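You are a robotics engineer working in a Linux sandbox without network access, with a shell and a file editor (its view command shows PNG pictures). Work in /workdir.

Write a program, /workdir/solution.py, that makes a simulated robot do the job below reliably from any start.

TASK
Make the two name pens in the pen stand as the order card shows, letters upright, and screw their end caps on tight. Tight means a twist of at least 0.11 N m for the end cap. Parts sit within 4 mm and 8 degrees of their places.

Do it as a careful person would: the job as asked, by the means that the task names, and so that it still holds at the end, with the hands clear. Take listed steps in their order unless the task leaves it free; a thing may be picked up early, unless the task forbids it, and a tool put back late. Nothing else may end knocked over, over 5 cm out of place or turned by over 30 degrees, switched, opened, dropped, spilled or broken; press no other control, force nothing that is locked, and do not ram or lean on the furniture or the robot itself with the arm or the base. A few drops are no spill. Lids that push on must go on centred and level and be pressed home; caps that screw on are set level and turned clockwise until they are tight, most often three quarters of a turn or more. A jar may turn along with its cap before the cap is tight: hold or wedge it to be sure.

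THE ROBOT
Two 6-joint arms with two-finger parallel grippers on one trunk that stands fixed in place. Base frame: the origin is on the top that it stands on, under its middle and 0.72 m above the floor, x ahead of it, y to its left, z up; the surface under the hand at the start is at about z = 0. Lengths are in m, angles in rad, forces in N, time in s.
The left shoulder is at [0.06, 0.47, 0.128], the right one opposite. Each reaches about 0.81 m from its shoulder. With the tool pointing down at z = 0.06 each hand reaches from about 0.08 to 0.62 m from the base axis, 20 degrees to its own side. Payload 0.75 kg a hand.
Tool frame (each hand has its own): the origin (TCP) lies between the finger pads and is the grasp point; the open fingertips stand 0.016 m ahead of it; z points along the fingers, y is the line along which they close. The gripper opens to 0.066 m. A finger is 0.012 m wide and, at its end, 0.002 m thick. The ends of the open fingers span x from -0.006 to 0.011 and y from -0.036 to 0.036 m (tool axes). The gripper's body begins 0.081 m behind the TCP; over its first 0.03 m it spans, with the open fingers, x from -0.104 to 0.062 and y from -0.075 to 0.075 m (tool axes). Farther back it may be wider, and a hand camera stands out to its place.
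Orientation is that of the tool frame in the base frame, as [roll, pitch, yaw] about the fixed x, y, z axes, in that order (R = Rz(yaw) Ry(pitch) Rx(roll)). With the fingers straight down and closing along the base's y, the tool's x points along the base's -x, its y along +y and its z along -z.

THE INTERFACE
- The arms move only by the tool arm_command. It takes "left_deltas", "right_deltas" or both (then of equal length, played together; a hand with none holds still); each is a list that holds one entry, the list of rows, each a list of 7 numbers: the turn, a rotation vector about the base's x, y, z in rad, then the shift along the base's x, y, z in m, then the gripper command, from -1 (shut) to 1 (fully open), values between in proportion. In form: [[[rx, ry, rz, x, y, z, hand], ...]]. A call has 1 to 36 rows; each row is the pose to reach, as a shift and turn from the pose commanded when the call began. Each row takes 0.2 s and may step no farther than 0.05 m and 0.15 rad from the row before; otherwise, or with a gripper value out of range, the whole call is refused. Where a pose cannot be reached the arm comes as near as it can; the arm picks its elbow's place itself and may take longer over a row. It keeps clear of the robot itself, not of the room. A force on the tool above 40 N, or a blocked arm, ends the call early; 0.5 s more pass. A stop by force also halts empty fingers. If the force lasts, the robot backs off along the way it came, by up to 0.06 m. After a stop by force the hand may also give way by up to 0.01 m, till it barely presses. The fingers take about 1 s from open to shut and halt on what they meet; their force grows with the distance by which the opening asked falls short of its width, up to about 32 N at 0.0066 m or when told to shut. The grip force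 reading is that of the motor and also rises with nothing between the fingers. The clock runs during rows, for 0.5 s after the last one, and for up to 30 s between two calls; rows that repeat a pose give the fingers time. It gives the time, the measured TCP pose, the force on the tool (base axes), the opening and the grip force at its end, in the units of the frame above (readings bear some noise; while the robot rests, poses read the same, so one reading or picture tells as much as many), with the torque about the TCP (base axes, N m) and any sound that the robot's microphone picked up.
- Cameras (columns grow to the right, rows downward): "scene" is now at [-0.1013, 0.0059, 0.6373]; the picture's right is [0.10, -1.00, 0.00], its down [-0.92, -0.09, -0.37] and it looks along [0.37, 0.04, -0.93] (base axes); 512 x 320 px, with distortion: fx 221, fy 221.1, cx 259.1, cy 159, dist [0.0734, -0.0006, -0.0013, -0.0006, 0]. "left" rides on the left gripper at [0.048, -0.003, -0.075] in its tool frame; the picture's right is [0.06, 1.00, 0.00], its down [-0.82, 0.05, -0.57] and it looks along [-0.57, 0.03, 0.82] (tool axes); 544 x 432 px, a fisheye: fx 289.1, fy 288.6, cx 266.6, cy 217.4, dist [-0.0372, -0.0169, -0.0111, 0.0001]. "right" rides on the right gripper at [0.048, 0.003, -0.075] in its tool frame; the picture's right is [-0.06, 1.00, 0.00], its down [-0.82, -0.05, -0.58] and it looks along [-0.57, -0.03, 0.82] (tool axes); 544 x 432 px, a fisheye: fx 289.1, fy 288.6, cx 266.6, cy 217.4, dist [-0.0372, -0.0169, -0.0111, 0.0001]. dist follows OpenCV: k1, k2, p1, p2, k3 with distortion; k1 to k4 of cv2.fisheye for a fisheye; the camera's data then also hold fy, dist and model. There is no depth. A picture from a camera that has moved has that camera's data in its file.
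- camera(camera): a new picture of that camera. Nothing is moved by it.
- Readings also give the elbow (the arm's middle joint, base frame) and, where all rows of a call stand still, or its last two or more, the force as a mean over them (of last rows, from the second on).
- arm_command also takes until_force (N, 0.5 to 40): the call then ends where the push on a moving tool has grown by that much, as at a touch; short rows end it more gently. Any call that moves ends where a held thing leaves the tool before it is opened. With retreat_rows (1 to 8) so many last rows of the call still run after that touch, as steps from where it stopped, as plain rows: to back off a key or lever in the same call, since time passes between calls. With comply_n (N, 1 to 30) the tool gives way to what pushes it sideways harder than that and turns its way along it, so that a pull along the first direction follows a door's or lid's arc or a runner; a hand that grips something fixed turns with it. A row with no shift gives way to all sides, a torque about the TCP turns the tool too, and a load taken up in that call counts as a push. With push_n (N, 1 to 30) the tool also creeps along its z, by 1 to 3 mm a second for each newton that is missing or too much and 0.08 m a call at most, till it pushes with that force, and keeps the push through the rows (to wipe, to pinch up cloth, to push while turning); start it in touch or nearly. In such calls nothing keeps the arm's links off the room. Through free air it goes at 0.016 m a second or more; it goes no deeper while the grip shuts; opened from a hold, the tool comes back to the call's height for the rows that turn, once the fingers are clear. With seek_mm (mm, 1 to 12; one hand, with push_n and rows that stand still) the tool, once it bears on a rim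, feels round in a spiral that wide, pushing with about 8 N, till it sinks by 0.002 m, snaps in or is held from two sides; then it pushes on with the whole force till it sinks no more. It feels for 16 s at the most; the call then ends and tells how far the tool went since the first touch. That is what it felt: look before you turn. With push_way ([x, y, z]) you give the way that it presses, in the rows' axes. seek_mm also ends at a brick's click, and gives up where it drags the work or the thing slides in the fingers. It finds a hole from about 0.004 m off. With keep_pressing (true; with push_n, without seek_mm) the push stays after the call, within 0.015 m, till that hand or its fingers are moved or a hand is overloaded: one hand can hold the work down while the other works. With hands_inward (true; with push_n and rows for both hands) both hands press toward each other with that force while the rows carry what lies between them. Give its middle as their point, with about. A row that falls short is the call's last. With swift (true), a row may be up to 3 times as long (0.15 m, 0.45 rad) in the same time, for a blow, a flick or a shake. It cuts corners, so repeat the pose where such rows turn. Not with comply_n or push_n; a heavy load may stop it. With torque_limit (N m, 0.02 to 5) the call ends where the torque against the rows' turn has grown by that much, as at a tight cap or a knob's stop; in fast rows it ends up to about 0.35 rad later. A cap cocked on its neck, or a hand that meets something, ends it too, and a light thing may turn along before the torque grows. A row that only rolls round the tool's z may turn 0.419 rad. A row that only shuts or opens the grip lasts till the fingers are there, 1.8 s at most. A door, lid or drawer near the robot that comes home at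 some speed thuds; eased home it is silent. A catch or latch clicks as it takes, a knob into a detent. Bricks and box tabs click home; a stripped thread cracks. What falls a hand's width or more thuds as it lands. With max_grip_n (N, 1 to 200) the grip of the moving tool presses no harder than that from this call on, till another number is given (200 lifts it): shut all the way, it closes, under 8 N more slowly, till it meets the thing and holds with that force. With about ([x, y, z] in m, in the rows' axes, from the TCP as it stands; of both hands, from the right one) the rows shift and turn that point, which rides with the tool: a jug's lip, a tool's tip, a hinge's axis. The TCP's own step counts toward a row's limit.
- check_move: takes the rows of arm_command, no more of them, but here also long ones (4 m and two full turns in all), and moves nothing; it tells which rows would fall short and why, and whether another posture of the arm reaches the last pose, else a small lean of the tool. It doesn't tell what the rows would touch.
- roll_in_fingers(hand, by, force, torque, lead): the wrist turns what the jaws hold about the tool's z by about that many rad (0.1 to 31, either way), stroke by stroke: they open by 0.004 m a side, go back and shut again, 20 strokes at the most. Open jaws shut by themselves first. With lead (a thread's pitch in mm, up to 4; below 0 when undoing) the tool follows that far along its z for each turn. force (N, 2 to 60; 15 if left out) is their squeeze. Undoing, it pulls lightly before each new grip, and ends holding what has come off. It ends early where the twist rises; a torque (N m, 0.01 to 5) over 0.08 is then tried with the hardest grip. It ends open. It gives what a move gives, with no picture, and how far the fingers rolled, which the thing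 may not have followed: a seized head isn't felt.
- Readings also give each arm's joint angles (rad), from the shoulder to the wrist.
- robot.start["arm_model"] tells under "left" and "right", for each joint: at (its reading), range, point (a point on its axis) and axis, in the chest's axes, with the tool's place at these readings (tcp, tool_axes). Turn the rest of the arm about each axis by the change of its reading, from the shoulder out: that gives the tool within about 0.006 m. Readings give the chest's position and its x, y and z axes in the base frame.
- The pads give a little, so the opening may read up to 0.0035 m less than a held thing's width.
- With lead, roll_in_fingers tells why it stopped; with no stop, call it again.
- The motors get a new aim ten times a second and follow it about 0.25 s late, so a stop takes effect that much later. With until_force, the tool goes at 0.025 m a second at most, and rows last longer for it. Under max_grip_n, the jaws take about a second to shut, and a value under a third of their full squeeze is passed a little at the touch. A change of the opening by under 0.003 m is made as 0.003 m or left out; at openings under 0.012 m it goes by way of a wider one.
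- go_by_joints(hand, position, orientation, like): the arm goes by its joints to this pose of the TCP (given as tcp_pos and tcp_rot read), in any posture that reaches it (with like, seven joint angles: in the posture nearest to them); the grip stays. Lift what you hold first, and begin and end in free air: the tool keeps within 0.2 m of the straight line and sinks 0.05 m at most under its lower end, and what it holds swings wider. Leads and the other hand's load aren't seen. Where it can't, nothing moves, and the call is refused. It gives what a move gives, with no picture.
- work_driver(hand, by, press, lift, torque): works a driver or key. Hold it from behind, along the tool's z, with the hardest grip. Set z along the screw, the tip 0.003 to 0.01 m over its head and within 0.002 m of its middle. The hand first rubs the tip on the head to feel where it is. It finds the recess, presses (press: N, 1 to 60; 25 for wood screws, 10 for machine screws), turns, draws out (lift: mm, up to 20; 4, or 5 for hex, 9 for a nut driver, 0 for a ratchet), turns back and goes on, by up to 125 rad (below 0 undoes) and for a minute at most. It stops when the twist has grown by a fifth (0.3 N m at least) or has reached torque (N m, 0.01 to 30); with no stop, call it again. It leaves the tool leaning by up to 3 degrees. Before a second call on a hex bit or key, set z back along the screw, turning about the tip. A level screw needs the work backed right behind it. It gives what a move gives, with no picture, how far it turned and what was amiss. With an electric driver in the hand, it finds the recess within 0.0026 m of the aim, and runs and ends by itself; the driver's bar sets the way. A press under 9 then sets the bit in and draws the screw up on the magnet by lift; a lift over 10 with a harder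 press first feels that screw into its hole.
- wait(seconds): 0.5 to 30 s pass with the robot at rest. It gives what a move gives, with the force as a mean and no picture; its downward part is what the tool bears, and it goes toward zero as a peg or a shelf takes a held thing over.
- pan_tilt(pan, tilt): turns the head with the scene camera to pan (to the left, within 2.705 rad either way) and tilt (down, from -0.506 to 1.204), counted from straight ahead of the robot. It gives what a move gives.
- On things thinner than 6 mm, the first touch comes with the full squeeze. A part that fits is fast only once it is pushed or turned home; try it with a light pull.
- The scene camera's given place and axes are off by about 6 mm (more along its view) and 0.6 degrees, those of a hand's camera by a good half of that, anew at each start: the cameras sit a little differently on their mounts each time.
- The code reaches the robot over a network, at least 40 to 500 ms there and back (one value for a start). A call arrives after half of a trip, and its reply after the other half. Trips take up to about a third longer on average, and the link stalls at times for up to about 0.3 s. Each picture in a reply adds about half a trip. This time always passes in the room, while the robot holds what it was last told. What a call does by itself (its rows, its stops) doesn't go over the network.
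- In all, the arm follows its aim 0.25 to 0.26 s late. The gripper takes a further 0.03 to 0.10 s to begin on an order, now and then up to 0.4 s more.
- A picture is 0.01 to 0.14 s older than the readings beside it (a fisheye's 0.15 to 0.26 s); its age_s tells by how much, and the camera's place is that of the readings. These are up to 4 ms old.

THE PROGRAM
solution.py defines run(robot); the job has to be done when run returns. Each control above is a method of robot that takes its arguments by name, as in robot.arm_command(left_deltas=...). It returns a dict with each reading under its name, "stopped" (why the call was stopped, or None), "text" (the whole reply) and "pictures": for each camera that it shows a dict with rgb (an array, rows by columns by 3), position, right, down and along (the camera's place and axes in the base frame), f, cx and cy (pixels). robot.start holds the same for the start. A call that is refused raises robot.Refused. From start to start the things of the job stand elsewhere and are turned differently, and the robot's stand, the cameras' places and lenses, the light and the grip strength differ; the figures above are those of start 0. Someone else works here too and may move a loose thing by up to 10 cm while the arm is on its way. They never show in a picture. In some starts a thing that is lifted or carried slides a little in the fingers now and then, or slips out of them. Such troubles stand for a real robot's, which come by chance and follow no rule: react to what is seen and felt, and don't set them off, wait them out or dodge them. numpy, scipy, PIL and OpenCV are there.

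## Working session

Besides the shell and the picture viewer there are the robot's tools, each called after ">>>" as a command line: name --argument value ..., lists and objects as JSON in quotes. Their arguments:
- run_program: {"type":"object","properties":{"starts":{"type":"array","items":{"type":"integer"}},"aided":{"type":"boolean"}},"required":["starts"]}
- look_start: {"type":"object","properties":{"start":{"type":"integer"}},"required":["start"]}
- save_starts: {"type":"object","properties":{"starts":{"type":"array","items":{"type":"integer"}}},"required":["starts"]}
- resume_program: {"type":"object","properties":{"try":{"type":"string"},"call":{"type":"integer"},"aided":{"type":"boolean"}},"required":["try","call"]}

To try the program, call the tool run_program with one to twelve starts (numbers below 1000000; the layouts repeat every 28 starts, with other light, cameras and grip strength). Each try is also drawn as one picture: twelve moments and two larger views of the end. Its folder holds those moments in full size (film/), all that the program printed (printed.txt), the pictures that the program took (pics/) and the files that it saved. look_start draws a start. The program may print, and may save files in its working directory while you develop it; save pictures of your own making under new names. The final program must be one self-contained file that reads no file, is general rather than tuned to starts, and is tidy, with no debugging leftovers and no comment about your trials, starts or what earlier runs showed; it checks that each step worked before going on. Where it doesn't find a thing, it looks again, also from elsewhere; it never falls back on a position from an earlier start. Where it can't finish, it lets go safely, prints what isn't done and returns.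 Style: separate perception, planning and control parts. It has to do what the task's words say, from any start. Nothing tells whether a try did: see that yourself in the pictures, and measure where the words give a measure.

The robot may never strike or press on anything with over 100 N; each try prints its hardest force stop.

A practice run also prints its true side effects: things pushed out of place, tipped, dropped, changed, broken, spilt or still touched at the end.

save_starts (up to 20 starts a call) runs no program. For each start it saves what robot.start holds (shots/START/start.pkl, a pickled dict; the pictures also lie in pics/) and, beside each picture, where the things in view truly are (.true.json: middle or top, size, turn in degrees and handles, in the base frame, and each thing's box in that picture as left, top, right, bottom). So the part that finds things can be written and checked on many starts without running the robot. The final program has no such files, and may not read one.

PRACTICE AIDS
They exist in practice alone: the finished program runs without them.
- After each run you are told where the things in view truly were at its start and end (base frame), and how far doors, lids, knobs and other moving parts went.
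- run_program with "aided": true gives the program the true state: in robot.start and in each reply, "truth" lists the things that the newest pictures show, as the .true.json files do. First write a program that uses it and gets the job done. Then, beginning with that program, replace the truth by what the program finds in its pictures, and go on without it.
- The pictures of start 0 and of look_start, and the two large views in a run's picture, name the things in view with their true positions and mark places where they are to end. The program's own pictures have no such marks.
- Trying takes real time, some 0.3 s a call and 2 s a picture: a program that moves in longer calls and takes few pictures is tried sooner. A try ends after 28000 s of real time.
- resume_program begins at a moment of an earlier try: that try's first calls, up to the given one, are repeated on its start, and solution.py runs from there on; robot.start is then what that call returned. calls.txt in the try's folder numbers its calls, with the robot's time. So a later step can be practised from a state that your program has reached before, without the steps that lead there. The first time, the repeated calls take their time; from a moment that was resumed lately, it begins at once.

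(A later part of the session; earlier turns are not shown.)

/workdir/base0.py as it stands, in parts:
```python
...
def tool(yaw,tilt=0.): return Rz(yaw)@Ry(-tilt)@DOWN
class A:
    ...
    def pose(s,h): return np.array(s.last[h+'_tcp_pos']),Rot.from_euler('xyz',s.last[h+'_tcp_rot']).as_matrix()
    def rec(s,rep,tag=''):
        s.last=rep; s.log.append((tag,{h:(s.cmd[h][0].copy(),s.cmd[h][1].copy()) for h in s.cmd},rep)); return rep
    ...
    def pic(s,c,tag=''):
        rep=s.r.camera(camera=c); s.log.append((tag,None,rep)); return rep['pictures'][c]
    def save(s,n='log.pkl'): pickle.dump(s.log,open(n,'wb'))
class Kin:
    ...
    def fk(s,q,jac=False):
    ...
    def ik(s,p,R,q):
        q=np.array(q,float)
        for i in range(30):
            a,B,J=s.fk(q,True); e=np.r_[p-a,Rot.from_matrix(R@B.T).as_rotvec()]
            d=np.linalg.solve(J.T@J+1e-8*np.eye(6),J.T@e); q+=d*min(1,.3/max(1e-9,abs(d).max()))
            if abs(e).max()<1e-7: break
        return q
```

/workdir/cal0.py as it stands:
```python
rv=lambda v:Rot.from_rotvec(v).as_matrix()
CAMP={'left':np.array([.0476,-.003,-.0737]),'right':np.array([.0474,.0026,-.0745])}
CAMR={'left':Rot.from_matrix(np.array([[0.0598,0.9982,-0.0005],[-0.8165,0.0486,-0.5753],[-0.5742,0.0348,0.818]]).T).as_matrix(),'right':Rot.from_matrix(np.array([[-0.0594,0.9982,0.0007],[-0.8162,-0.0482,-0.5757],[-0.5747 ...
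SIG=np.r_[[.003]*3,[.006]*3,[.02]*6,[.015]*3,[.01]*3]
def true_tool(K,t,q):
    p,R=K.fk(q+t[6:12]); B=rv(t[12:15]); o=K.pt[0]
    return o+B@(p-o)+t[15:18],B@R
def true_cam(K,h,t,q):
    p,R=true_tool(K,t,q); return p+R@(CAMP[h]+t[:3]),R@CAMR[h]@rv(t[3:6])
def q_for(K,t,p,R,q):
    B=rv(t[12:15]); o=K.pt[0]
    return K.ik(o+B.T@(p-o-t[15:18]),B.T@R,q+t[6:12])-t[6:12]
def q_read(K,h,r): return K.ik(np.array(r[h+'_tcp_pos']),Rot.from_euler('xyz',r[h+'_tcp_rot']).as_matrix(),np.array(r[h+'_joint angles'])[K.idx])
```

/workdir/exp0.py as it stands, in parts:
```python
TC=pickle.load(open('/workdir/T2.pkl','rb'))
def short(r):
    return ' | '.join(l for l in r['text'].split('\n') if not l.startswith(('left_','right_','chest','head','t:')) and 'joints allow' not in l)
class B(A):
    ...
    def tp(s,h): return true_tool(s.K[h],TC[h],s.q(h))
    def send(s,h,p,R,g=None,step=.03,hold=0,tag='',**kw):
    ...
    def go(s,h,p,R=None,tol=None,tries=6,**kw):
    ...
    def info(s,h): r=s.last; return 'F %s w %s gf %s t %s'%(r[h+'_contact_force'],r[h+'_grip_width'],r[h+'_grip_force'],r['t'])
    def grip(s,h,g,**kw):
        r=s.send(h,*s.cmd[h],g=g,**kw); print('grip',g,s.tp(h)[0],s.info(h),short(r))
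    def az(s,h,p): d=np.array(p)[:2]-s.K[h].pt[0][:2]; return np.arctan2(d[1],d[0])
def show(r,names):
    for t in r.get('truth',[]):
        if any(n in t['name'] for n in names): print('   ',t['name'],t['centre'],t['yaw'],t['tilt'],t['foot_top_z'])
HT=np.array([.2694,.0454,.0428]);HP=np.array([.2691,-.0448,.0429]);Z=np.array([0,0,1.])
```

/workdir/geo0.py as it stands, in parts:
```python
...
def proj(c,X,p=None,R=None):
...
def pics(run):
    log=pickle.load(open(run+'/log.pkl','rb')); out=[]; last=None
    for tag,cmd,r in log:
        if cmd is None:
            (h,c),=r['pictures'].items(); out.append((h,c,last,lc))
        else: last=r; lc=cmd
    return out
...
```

```bash
cd /workdir; cat >> exp0.py <<'E'
def gbj(a,h,p,R,like=None):
    q=q_for(a.K[h],TC[h],np.array(p,float),R,a.q(h) if like is None else np.array(like,float)); P,Q=a.K[h].fk(q)
    r=a.r.go_by_joints(hand=h,position=P.tolist(),orientation=Rot.from_matrix(Q).as_euler('xyz').tolist(),like=np.insert(q,2,0).tolist()); a.cmd[h]=(P,Q); a.rec(r,'gbj')
    print('gbj',h,q.round(2),((a.q(h)-q)*1e3).round(),a.info(h),short(r))
E
cat base0.py cal0.py exp0.py > solution.py; cat >> solution.py <<'E'
def run(robot):
    a=B(robot); h='right'
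    gbj(a,'left',[.24,.12,.13],tool(-np.pi/2,1.0),[1.2,0,2.3,0,-.3,0])
    for yaw in (0,np.pi/2):
        gbj(a,h,[.24,-.13,.08],tool(yaw,0)); a.rec(robot.wait(seconds=.5)); a.pic('left')
    a.grip(h,-.55);a.rec(robot.wait(seconds=.5)); a.pic('left')
    gbj(a,h,[.15,-.2,.15],tool(np.pi/2,0)); 
    for g in (1,.5,0,-.3,-.55,-1): a.grip(h,g); a.rec(robot.wait(seconds=.5)); a.pic(h)
    gbj(a,h,[.24,-.12,.1],tool(1.1,1.22),[1.1,0,2.3,0,-.5,0])
    gbj(a,h,[.24,-.12,.2],tool(1.1,.5),[1.1,0,2.,0,.5,0])
    a.save()
E
```

```text
(no output)
```

>>> resume_program --try "runs/010_start2" --call 2

```text
start 2: the program ran to its end; ended at 39 s after 31 calls; force stops 0; side effects: none; picture: runs/011_start2/film.png
truly, at the start (base frame, m): teal pen middle [0.302, -0.265, 0.006], turned 180.0 degrees; letter bead middle [0.365, 0.041, 0.008], turned 6.0 degrees; letter bead middle [0.287, 0.193, 0.008], turned -123.0 degrees; letter bead middle [0.274, 0.147, 0.008], turned -139.0 degrees; letter bead middle [0.163, 0.142, 0.008], turned 24.0 degrees; letter bead middle [0.362, 0.081, 0.008], turned 112.0 degrees; letter bead middle [0.38, -0.049, 0.008], turned -133.0 degrees; pink round bead middle [0.123, -0.031, 0.007], turned 83.0 degrees; purple pen middle [0.376, -0.255, 0.006], turned -179.0 degrees; yellow round bead middle [0.435, 0.027, 0.011], turned 15.0 degrees; letter bead middle [0.336, 0.289, 0.008], turned 173.0 degrees; letter bead middle [0.108, 0.288, 0.008], turned -69.0 degrees; letter bead middle [0.405, 0.157, 0.008], turned 41.0 degrees; letter bead middle [0.275, -0.134, 0.008], turned -150.0 degrees; yellow round bead middle [0.448, -0.118, 0.011], turned 35.0 degrees; end cap middle [0.105, -0.269, 0.007], turned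 154.0 degrees
truly, at the end (base frame, m): teal pen middle [0.302, -0.265, 0.006], turned 180.0 degrees; letter bead middle [0.365, 0.041, 0.008], turned 6.0 degrees; letter bead middle [0.274, 0.147, 0.008], turned -139.0 degrees; letter bead middle [0.163, 0.142, 0.008], turned 24.0 degrees; letter bead middle [0.362, 0.081, 0.008], turned 112.0 degrees; letter bead middle [0.38, -0.049, 0.008], turned -133.0 degrees; pink round bead middle [0.123, -0.031, 0.007], turned 83.0 degrees; purple pen middle [0.376, -0.255, 0.006], turned -179.0 degrees; yellow round bead middle [0.435, 0.027, 0.011], turned 15.0 degrees; letter bead middle [0.336, 0.289, 0.008], turned 173.0 degrees; letter bead middle [0.108, 0.288, 0.008], turned -69.0 degrees; letter bead middle [0.405, 0.157, 0.008], turned 41.0 degrees; letter bead middle [0.275, -0.134, 0.008], turned -150.0 degrees; yellow round bead middle [0.448, -0.118, 0.011], turned 35.0 degrees; end cap middle [0.105, -0.269, 0.007], turned 154.0 degrees; end cap middle [0.173, -0.311, 0.007], turned 104.0 degrees
gbj left [ 0.8  -0.09  2.35 -1.68 -0.62  1.13] [ -1.   1.  -4. -11.   3.   9.] F [-0.4, -0.2, 1.7] w 0.0659 gf 0.0 t 10.3 
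gbj right [1.04 0.2  1.81 0.05 1.18 1.04] [-2.  3. -1. -4.  4. -1.] F [0.2, 0.4, 2.7] w 0.0659 gf 0.0 t 11.6 
gbj right [ 1.04  0.2   1.81  0.04  1.18 -0.53] [ 0.  6.  3.  1.  1. -1.] F [-0.4, 0.5, 1.1] w 0.0659 gf 0.0 t 14.6 
grip -0.55 [ 0.2391 -0.131   0.0768] F [1.8, 1.3, 1.4] w 0.0144 gf 0.1 t 17.1 
gbj right [ 1.18 -0.2   2.05  0.04  1.34 -0.38] [-5. 18.  1.  2. -5. -5.] F [2.7, 4.8, 0.7] w 0.0144 gf 0.0 t 19.4 
grip 1 [ 0.1515 -0.1995  0.1444] F [-0.8, -1.1, -0.5] w 0.0659 gf 0.0 t 21.2 
grip 0.5 [ 0.1517 -0.1995  0.1445] F [-1.0, -1.5, -1.2] w 0.05 gf 0.0 t 23.5 
grip 0 [ 0.1511 -0.1992  0.1446] F [0.3, -0.8, -0.4] w 0.0329 gf 0.2 t 25.6 
grip -0.3 [ 0.1513 -0.1993  0.1446] F [-0.4, -1.3, -1.3] w 0.0229 gf 0.1 t 27.7 
grip -0.55 [ 0.1514 -0.1991  0.1446] F [0.3, 1.8, 0.7] w 0.0148 gf 0.1 t 29.8 
grip -1 [ 0.1516 -0.1992  0.1446] F [-0.1, -0.1, -0.7] w 0.0 gf 25.8 t 31.9 
gbj right [ 1.02 -0.02  2.62 -0.1  -0.64  0.1 ] [  3.   2.  -3. -14.  10.   7.] F [0.5, 0.0, 3.8] w 0.0 gf 25.7 t 36.0 
gbj right [ 1.03 -0.17  1.93  0.09  0.93 -0.08] [-2. 18. 21.  3. -7. -1.] F [1.0, 0.1, -3.5] w 0.0 gf 25.1 t 38.5
```

```bash
cd /workdir; cat > an7.py <<'E'
from geo0 import *
import glob
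exec(open('cal0.py').read())
run=sorted(glob.glob('runs/*'))[-1]; st=pickle.load(open(f'shots/2/start.pkl','rb')); P=pics(run); T=pickle.load(open('T2.pkl','rb'))
K={h:Kin(st['arm_model'][h],np.array(st['chest position'])) for h in('left','right')}
ims=[]
for n,ax in((0,0),(1,1),(2,1)):
    h,c,r,_=P[n]; p,R=true_cam(K[h],h,T[h],q_read(K[h],h,r)); tp,tR=true_tool(K['right'],T['right'],q_read(K['right'],'right',r))
    u,v=np.meshgrid(np.arange(-.13,.13,.0005),np.arange(-.3,.04,.0005)); X=tp+u[...,None]*tR[:,ax]+v[...,None]*tR[:,2]
    uv=proj(c,X.reshape(-1,3),p,R).reshape(*u.shape,2).astype(np.float32); im=cv2.remap(c['rgb'],uv[...,0],uv[...,1],cv2.INTER_LINEAR)[...,::-1]
    im=(255*(im/255.)**.6).astype(np.uint8).copy()
    for x in range(20,520,40):
        for y in range(0,680,40): cv2.circle(im,(x,y),1,(0,0,255),-1)
    cv2.circle(im,(260,600),3,(0,255,0),-1); ims.append(im)
b=np.hstack([cv2.resize(P[n][1]['rgb'][::-1,::-1,::-1][190:320,142:402],None,fx=2,fy=2) for n in (3,7,8)])
cv2.imwrite('v/a.png',np.vstack([np.hstack(ims),b]))
E
python3 an7.py
```

```text
(no output)
```

View /workdir/v/a.png

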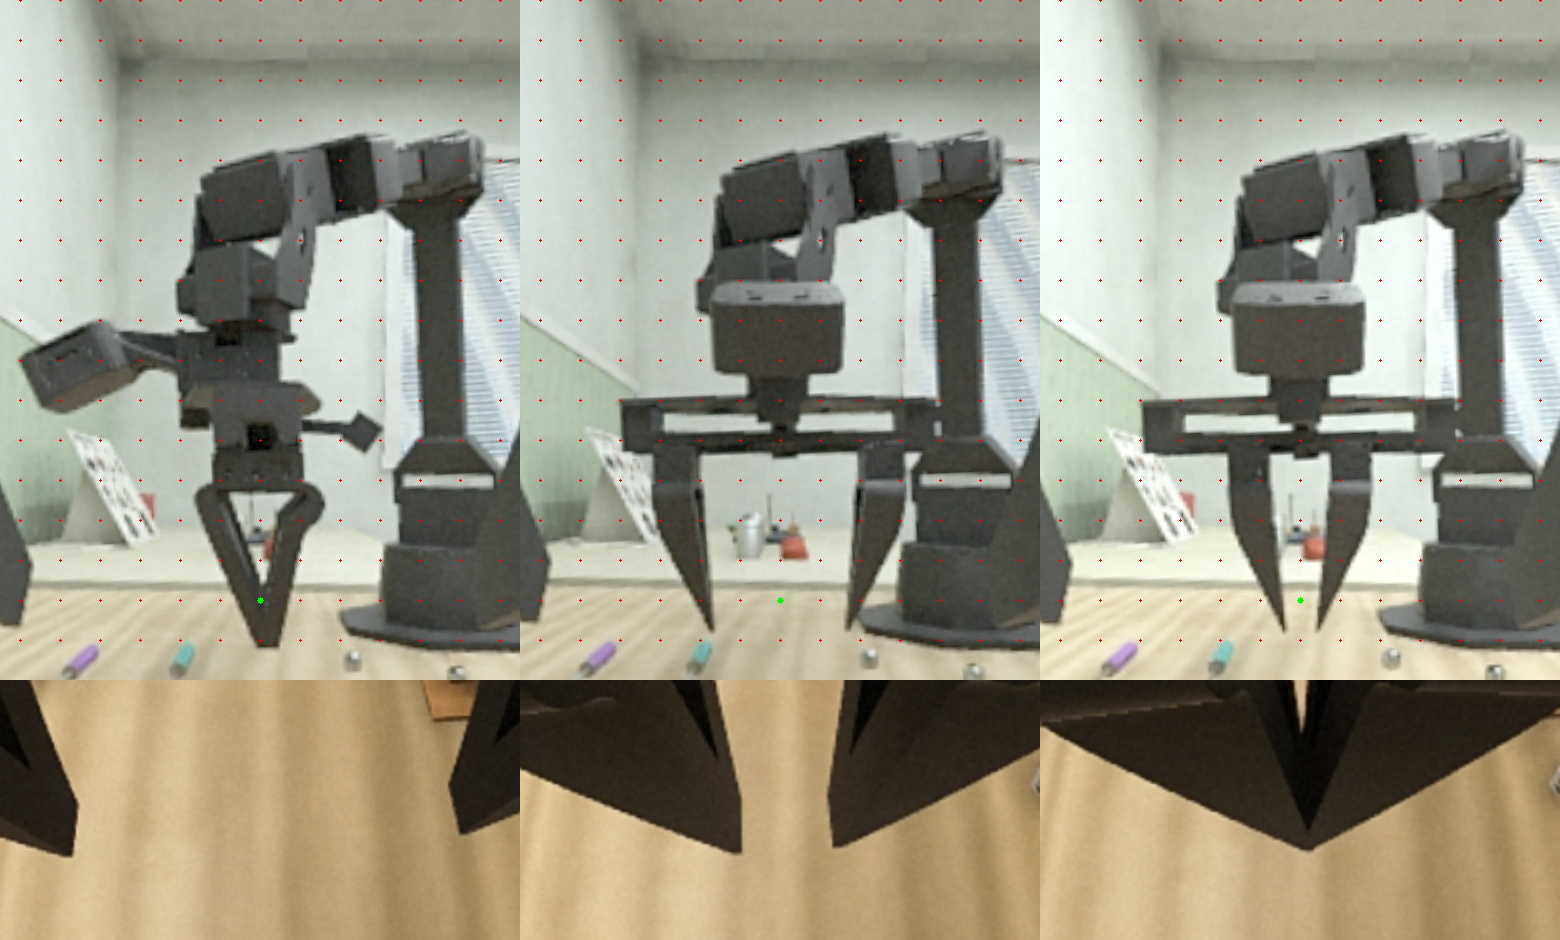

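```bash
cd /workdir; sed -n '/^def camR/,/^    return np.c_/p' geo0.py > exp1.py; cat >> exp1.py <<'E'
def cam(a,h):
    c=a.pic(h); c['p'],c['R']=true_cam(a.K[h],h,TC[h],a.q(h)); return c
def side(c,X,w=.02,z=(-.02,.02),res=.0002):
    d=X-c['p']; e=np.array([d[1],-d[0],0]); e/=np.linalg.norm(e)
    us=np.arange(-w,w+res/2,res); zs=np.arange(z[1],z[0],-res); U,V=np.meshgrid(us,zs); P=X+U[...,None]*e+V[...,None]*Z
    uv=proj(c,P.reshape(-1,3),c['p'],c['R']).reshape(*U.shape,2).astype(np.float32)
    return cv2.remap(c['rgb'],uv[...,0],uv[...,1],cv2.INTER_CUBIC).astype(np.float32),us,zs,e
def barrel(c,X,name):
    im,us,zs,e=side(c,X,z=(0,.08)); cv2.imwrite(name+'.png',im[...,::-1].clip(0,255))
    m=(im[...,1]>1.5*im[...,0])&(im[...,2]>1.3*im[...,0])&(im[...,1]>25); w=m.sum(1)*.0002; ok=(w>.0095)&(w<.015)
    u=(m*us).sum(1)[ok]/m.sum(1)[ok]; z=zs[ok]; k=np.polyfit(z,u,1); return e,np.polyval(k,z.min()),k[0],z.min()
def fine(a,h,pt,goal,tol=.0003,tries=14):
    K=a.K[h]; qc=K.ik(*a.cmd[h],a.q(h)); es=[]
    for i in range(tries):
        p,R=a.tp(h); x=p+R@pt; e=(goal-x)[:2]; es.append((e*1e3).round(1).tolist())
        if np.linalg.norm(e)<tol: break
        _,_,J=K.fk(a.q(h),True); J=(J[:3]+np.cross(J[3:].T,R@pt).T)[:2]
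        W=np.array([0,0,0,1,1,1.]) if np.linalg.norm(e)<.003 else np.array([1,0,0,1,1,1.])
        dq=W*(J.T@np.linalg.solve((J*W)@J.T,e)); qc+=dq*.9; a.send(h,*K.fk(qc))
    print('fine',es,'z %.4f'%x[2]); return x
def shoulder(a,h,dz,n=4,**kw):
    K=a.K[h]; qc=K.ik(*a.cmd[h],a.q(h)); J=K.fk(qc,True)[2]; qc[1]+=dz/J[2,1]; return a.send(h,*K.fk(qc),step=abs(dz)/n*1.1,**kw)
E
cat base0.py cal0.py exp0.py exp1.py > solution.py; cat >> solution.py <<'E'
def run(robot):
    a=B(robot); h='right'
    gbj(a,'left',[.2,.1,.085],tool(-.6,0.9),[1.2,0,2.3,0,.3,0])
    b=.35; R=tool(np.pi/2,-b); G=np.array([.302,-.295,.0055]); off=.0135
    p=G-R[:,2]*off
    gbj(a,h,p+[0,0,.06],R)
    a.go(h,p+[0,0,.03],R,tol=.001,g=0.,tries=2)
    a.go(h,p,R,tol=.001,step=.01,tries=2)
    a.grip(h,-1)
    p,R=a.tp(h); Gt=R.T@(G-p); Gt[1]=0; ut=R.T@np.array([0,1,0.]); ut[1]=0
    a.go(h,p+[0,0,.12],R)
    R=tool(a.az(h,HT),np.pi/2-b); R=Rot.align_vectors([Z],[R@ut])[0].as_matrix()@R
    bot=Gt-ut*.053
    gbj(a,h,HT+[0,0,.06]-R@bot,R,[1.1,0,2.3,0,-.5,0])
    a.go(h,HT+[0,0,.022]-R@bot,R,tol=.0015,tries=2)
    for k in range(6):
        a.rec(robot.wait(seconds=.5))
        m=[barrel(cam(a,c),HT,f'b{k}{c}') for c in('left','right')]; print([(x[0].round(2),round(x[1]*1e3,2),round(x[2],3),x[3]) for x in m])
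        d=np.linalg.solve([x[0][:2] for x in m],[x[1] for x in m]); p,R=a.tp(h); x=p+R@bot; print('off',d*1e3,'pred',(x-HT)*1e3); show(a.log[-1][2],['teal'])
        bot=R.T@(np.r_[HT[:2]+d,x[2]]-p)
        if k==0:
            a.go(h,HT+[0,0,.004]-R@bot,R,step=.005); fine(a,h,bot,HT); continue
        p,R=a.tp(h); x=p+R@bot; sh=a.K[h].pt[1]; r=(x-sh); drift=np.r_[r[:2]/np.linalg.norm(r[:2])**2*r[2],0]*(x[2]-HT[2])
        fine(a,h,bot,HT-drift)
        shoulder(a,h,-.014); p,R=a.tp(h); x=p+R@bot; print('after',(x-HT)*1e3,a.info(h))
        if x[2]<HT[2]-.003: break
        shoulder(a,h,.018)
    p,R=a.tp(h); a.go(h,HT+[0,0,-.02]-R@bot,R,step=.005); a.grip(h,-.3); a.pic('left'); show(a.log[-1][2],['teal'])
    a.go(h,a.tp(h)[0]+[-.02,-.05,.02],R); a.pic('left'); a.pic(h); show(a.log[-1][2],['teal'])
    a.save()
E
```

```text
(no output)
```

>>> resume_program --try "runs/010_start2" --call 2 --aided true

```text
start 2: the program crashed; ended at 18 s after 9 calls; force stops 0; side effects: bead pen0 is still touched; picture: runs/012_start2/film.png
truly, at the start (base frame, m): teal pen middle [0.302, -0.265, 0.006], turned 180.0 degrees; letter bead middle [0.365, 0.041, 0.008], turned 6.0 degrees; letter bead middle [0.287, 0.193, 0.008], turned -123.0 degrees; letter bead middle [0.274, 0.147, 0.008], turned -139.0 degrees; letter bead middle [0.163, 0.142, 0.008], turned 24.0 degrees; letter bead middle [0.362, 0.081, 0.008], turned 112.0 degrees; letter bead middle [0.38, -0.049, 0.008], turned -133.0 degrees; pink round bead middle [0.123, -0.031, 0.007], turned 83.0 degrees; purple pen middle [0.376, -0.255, 0.006], turned -179.0 degrees; yellow round bead middle [0.435, 0.027, 0.011], turned 15.0 degrees; letter bead middle [0.336, 0.289, 0.008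], turned 173.0 degrees; letter bead middle [0.108, 0.288, 0.008], turned -69.0 degrees; letter bead middle [0.405, 0.157, 0.008], turned 41.0 degrees; letter bead middle [0.275, -0.134, 0.008], turned -150.0 degrees; yellow round bead middle [0.448, -0.118, 0.011], turned 35.0 degrees; end cap middle [0.105, -0.269, 0.007], turned 154.0 degrees
truly, at the end (base frame, m): teal pen middle [0.302, -0.268, 0.116], turned 178.0 degrees; letter bead middle [0.365, 0.041, 0.008], turned 6.0 degrees; letter bead middle [0.287, 0.193, 0.008], turned -123.0 degrees; letter bead middle [0.274, 0.147, 0.008], turned -139.0 degrees; letter bead middle [0.163, 0.142, 0.008], turned 24.0 degrees; letter bead middle [0.362, 0.081, 0.008], turned 112.0 degrees; letter bead middle [0.38, -0.049, 0.008], turned -133.0 degrees; pink round bead middle [0.123, -0.031, 0.007], turned 83.0 degrees; purple pen middle [0.376, -0.255, 0.006], turned -179.0 degrees; yellow round bead middle [0.435, 0.027, 0.011], turned 15.0 degrees; letter bead middle [0.336, 0.289, 0.008], turned 173.0 degrees; letter bead middle [0.108, 0.288, 0.008], turned -69.0 degrees; letter bead middle [0.405, 0.157, 0.008], turned 41.0 degrees; letter bead middle [0.275, -0.134, 0.008], turned -150.0 degrees; yellow round bead middle [0.448, -0.118, 0.011], turned 35.0 degrees; end cap middle [0.105, -0.269, 0.007], turned 154.0 degrees
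gbj left [ 1.53  0.05  2.3  -1.43  0.69  2.  ] [ -2.   2.  -3.  12.   2. -12.] F [-0.8, -0.4, 2.6] w 0.0659 gf 0.0 t 9.5 
gbj right [ 0.76  0.12  1.98 -0.22  1.34 -0.71] [ 2. 24. -1.  6.  2. -1.] F [4.1, 4.5, -0.8] w 0.0659 gf 0.0 t 11.4 
 right [ 0.302  -0.2904  0.0482] [[-0.4, 0.5, -1.9], [-0.3, 0.2, -2.7], [-1.5, -0.8, -2.1]] deg [-0.4  0.4  0.1] F [-0.8, 0.4, -0.4] w 0.0329 gf 0.1 t 13.7 
 right [ 0.302  -0.2904  0.0182] [[-0.5, 0.1, 0.5]] deg [0.  0.1 0.1] F [1.4, 1.0, 1.6] w 0.0329 gf 0.0 t 15.1 
grip -1 [ 0.3014 -0.2906  0.0169] F [-1.5, -0.2, 4.3] w 0.0115 gf 33.5 t 16.2 
 right [ 0.3014 -0.2906  0.1369] [[-2.4, -2.1, -10.4]] deg [-1.2  1.2  0.1] F [1.5, 0.9, -3.8] w 0.0115 gf 33.3 t 17.6 
Traceback (most recent call last):
  File "solution.py", line 154, in run
    gbj(a,h,HT+[0,0,.06]-R@bot,R,[1.1,0,2.3,0,-.5,0])
    ~~~^^^^^^^^^^^^^^^^^^^^^^^^^^^^^^^^^^^^^^^^^^^^^^
  File "solution.py", line 106, in gbj
    r=a.r.go_by_joints(hand=h,position=P.tolist(),orientation=Rot.from_matrix(Q).as_euler('xyz').tolist(),like=np.insert(q,2,0).tolist()); a.cmd[h]=(P,Q); a.rec(r,'gbj')
Refused: it found no way there; nothing moved
```

```bash
cd /workdir; cat base0.py cal0.py exp0.py exp1.py > solution.py; cat >> solution.py <<'E'
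def run(robot):
    a=B(robot); h='right'
    def chk(p,R,tag):
        p0,R0=a.cmd[h]; w=Rot.from_matrix(R@R0.T).as_rotvec(); d=np.array(p)-p0
        print(tag,robot.check_move(right_deltas=[[[*map(float,w),*map(float,d),-1]]])['text'][:200])
    pl=a.pose('left')[0]; print(pl)
    R=tool(1.18,1.22)
    for p in ([.265,.03,.165],[.25,-.05,.165]):
        try: gbj(a,h,p,R,[1.1,0,2.3,0,-.5,0]); break
        except robot.Refused as e: print(p,e)
    for p in ([.265,.03,.165],[.265,.03,.1],[.24,.06,.1],[.22,.08,.1],[.2,.1,.085],[.2,.1,.15]): chk(p,R,p)
E
```

```text
(no output)
```

>>> resume_program --try "runs/012_start2" --call 11

```text
refused: call: 1 to 10 in that try
```

>>> resume_program --try "runs/012_start2" --call 10

```text
start 2: the program ran to its end; ended at 18 s after 8 calls; force stops 0; side effects: bead pen0 is still touched; picture: runs/013_start2/film.png
truly, at the start (base frame, m): teal pen middle [0.302, -0.265, 0.006], turned 180.0 degrees; letter bead middle [0.365, 0.041, 0.008], turned 6.0 degrees; letter bead middle [0.287, 0.193, 0.008], turned -123.0 degrees; letter bead middle [0.274, 0.147, 0.008], turned -139.0 degrees; letter bead middle [0.163, 0.142, 0.008], turned 24.0 degrees; letter bead middle [0.362, 0.081, 0.008], turned 112.0 degrees; letter bead middle [0.38, -0.049, 0.008], turned -133.0 degrees; pink round bead middle [0.123, -0.031, 0.007], turned 83.0 degrees; purple pen middle [0.376, -0.255, 0.006], turned -179.0 degrees; yellow round bead middle [0.435, 0.027, 0.011], turned 15.0 degrees; letter bead middle [0.336, 0.289, 0.008], turned 173.0 degrees; letter bead middle [0.108, 0.288, 0.008], turned -69.0 degrees; letter bead middle [0.405, 0.157, 0.008], turned 41.0 degrees; letter bead middle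 [0.275, -0.134, 0.008], turned -150.0 degrees; yellow round bead middle [0.448, -0.118, 0.011], turned 35.0 degrees; end cap middle [0.105, -0.269, 0.007], turned 154.0 degrees
truly, at the end (base frame, m): teal pen middle [0.302, -0.268, 0.116], turned 178.0 degrees; letter bead middle [0.365, 0.041, 0.008], turned 6.0 degrees; letter bead middle [0.287, 0.193, 0.008], turned -123.0 degrees; letter bead middle [0.274, 0.147, 0.008], turned -139.0 degrees; letter bead middle [0.163, 0.142, 0.008], turned 24.0 degrees; letter bead middle [0.362, 0.081, 0.008], turned 112.0 degrees; letter bead middle [0.38, -0.049, 0.008], turned -133.0 degrees; pink round bead middle [0.123, -0.031, 0.007], turned 83.0 degrees; purple pen middle [0.376, -0.255, 0.006], turned -179.0 degrees; yellow round bead middle [0.435, 0.027, 0.011], turned 15.0 degrees; letter bead middle [0.336, 0.289, 0.008], turned 173.0 degrees; letter bead middle [0.108, 0.288, 0.008], turned -69.0 degrees; letter bead middle [0.405, 0.157, 0.008], turned 41.0 degrees; letter bead middle [0.275, -0.134, 0.008], turned -150.0 degrees; yellow round bead middle [0.448, -0.118, 0.011], turned 35.0 degrees; end cap middle [0.105, -0.269, 0.007], turned 154.0 degrees
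[0.2028 0.0914 0.0921]
[0.265, 0.03, 0.165] it found no way there; nothing moved
[0.25, -0.05, 0.165] it found no way there; nothing moved
[0.265, 0.03, 0.165] right hand would fall short: row 1 (row 1: the arm can't take that pose from this posture; short by 0.047 m and 0.244 rad; another posture of the arm reaches the last pose)
[0.265, 0.03, 0.1] right hand would fall short: row 1 (row 1: the arm can't take that pose from this posture; short by 0.066 m and 0.332 rad; another posture of the arm reaches the last pose)
[0.24, 0.06, 0.1] right hand would fall short: row 1 (row 1: the arm can't take that pose from this posture; short by 0.074 m and 0.332 rad; another posture of the arm reaches the last pose)
[0.22, 0.08, 0.1] every row is in reach
[0.2, 0.1, 0.085] right hand would fall short: row 1 (row 1: the arm can't take that pose from this posture; short by 0.091 m and 0.367 rad; another posture of the arm reaches the last pose)
[0.2, 0.1, 0.15] right hand would fall short: row 1 (row 1: the arm can't take that pose from this posture; short by 0.059 m and 0.244 rad; another posture of the arm reaches the last pose)
```

```bash
cd /workdir && ls && cat base0.py cal0.py
```

```text
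T2.pkl
an1.py
an2.py
an3.py
an4.py
an5.py
an6.py
an7.py
base0.py
cal0.py
dist.py
exp0.py
exp1.py
geo0.py
mont.py
pics
runs
shots
solution.py
start0
v
import numpy as np, cv2, time, pickle, os, sys
from scipy.spatial.transform import Rotation as Rot
np.set_printoptions(precision=4, suppress=True, linewidth=200)
def Rz(a): return Rot.from_euler('z',a).as_matrix()
def Ry(a): return Rot.from_euler('y',a).as_matrix()
DOWN=np.diag([-1.,1,-1])
def tool(yaw,tilt=0.): return Rz(yaw)@Ry(-tilt)@DOWN
class A:
    def __init__(s,robot):
        s.r=robot; s.last=robot.start; s.log=[]
        s.cmd={h:s.pose(h) for h in('left','right')}; s.g={'left':1.,'right':1.}
    def pose(s,h): return np.array(s.last[h+'_tcp_pos']),Rot.from_euler('xyz',s.last[h+'_tcp_rot']).as_matrix()
    def rec(s,rep,tag=''):
        s.last=rep; s.log.append((tag,{h:(s.cmd[h][0].copy(),s.cmd[h][1].copy()) for h in s.cmd},rep)); return rep
    def move(s,h,p,R=None,g=None,step=.03,hold=0,tag='',**kw):
        p0,R0=s.cmd[h]; p=np.array(p,float)
        if R is None: R=R0
        if g is not None: s.g[h]=g
        rv=Rot.from_matrix(R@R0.T).as_rotvec(); d=p-p0
        n=int(max(1,np.ceil(np.linalg.norm(d)/step),np.ceil(np.linalg.norm(rv)/.14)))
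        rows=[[*map(float,rv*(i+1)/n),*map(float,d*(i+1)/n),s.g[h]] for i in range(n)]
        rows+=[rows[-1]]*hold
        rep=s.r.arm_command(**{h+'_deltas':[rows]},**kw); s.cmd[h]=(p,R)
        s.rec(rep,tag)
        q,Q=s.pose(h)
        print(tag,h,'cmd',p,'err mm',(q-p)*1000,'deg',np.degrees(Rot.from_matrix(Q@R.T).as_rotvec()),'F',rep[h+'_contact_force'],'w',rep[h+'_grip_width'],'t',rep['t'],rep['stopped'],list(rep['pictures']))
        return rep
    def pic(s,c,tag=''):
        rep=s.r.camera(camera=c); s.log.append((tag,None,rep)); return rep['pictures'][c]
    def save(s,n='log.pkl'): pickle.dump(s.log,open(n,'wb'))
class Kin:
    def __init__(s,m,chest):
        idx=[0,1,3,4,5,6]; s.idx=idx
        s.at=np.array(m['at'])[idx]; s.pt=np.array(m['point'])[idx]+chest; s.ax=np.array(m['axis'])[idx]; s.ax/=np.linalg.norm(s.ax,axis=1)[:,None]
        s.p0=np.array(m['tcp'])+chest; s.R0=Rot.from_matrix(np.array(m['tool_axes']).T).as_matrix()
    def fk(s,q,jac=False):
        R=np.eye(3); t=np.zeros(3); A=[];P=[]
        for a,p,d in zip(s.ax,s.pt,q-s.at):
            A.append(R@a);P.append(R@p+t)
            r=Rot.from_rotvec(a*d).as_matrix(); t=R@(p-r@p)+t; R=R@r
        p=R@s.p0+t; R=R@s.R0
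        if not jac: return p,R
        A=np.array(A);P=np.array(P)
        return p,R,np.vstack([np.cross(A,p-P).T,A.T])
    def ik(s,p,R,q):
        q=np.array(q,float)
        for i in range(30):
            a,B,J=s.fk(q,True); e=np.r_[p-a,Rot.from_matrix(R@B.T).as_rotvec()]
            d=np.linalg.solve(J.T@J+1e-8*np.eye(6),J.T@e); q+=d*min(1,.3/max(1e-9,abs(d).max()))
            if abs(e).max()<1e-7: break
        return q
rv=lambda v:Rot.from_rotvec(v).as_matrix()
CAMP={'left':np.array([.0476,-.003,-.0737]),'right':np.array([.0474,.0026,-.0745])}
CAMR={'left':Rot.from_matrix(np.array([[0.0598,0.9982,-0.0005],[-0.8165,0.0486,-0.5753],[-0.5742,0.0348,0.818]]).T).as_matrix(),'right':Rot.from_matrix(np.array([[-0.0594,0.9982,0.0007],[-0.8162,-0.0482,-0.5757],[-0.5747,-0.0347,0.8176]]).T).as_matrix()}
SIG=np.r_[[.003]*3,[.006]*3,[.02]*6,[.015]*3,[.01]*3]
def true_tool(K,t,q):
    p,R=K.fk(q+t[6:12]); B=rv(t[12:15]); o=K.pt[0]
    return o+B@(p-o)+t[15:18],B@R
def true_cam(K,h,t,q):
    p,R=true_tool(K,t,q); return p+R@(CAMP[h]+t[:3]),R@CAMR[h]@rv(t[3:6])
def q_for(K,t,p,R,q):
    B=rv(t[12:15]); o=K.pt[0]
    return K.ik(o+B.T@(p-o-t[15:18]),B.T@R,q+t[6:12])-t[6:12]
def q_read(K,h,r): return K.ik(np.array(r[h+'_tcp_pos']),Rot.from_euler('xyz',r[h+'_tcp_rot']).as_matrix(),np.array(r[h+'_joint angles'])[K.idx])
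```

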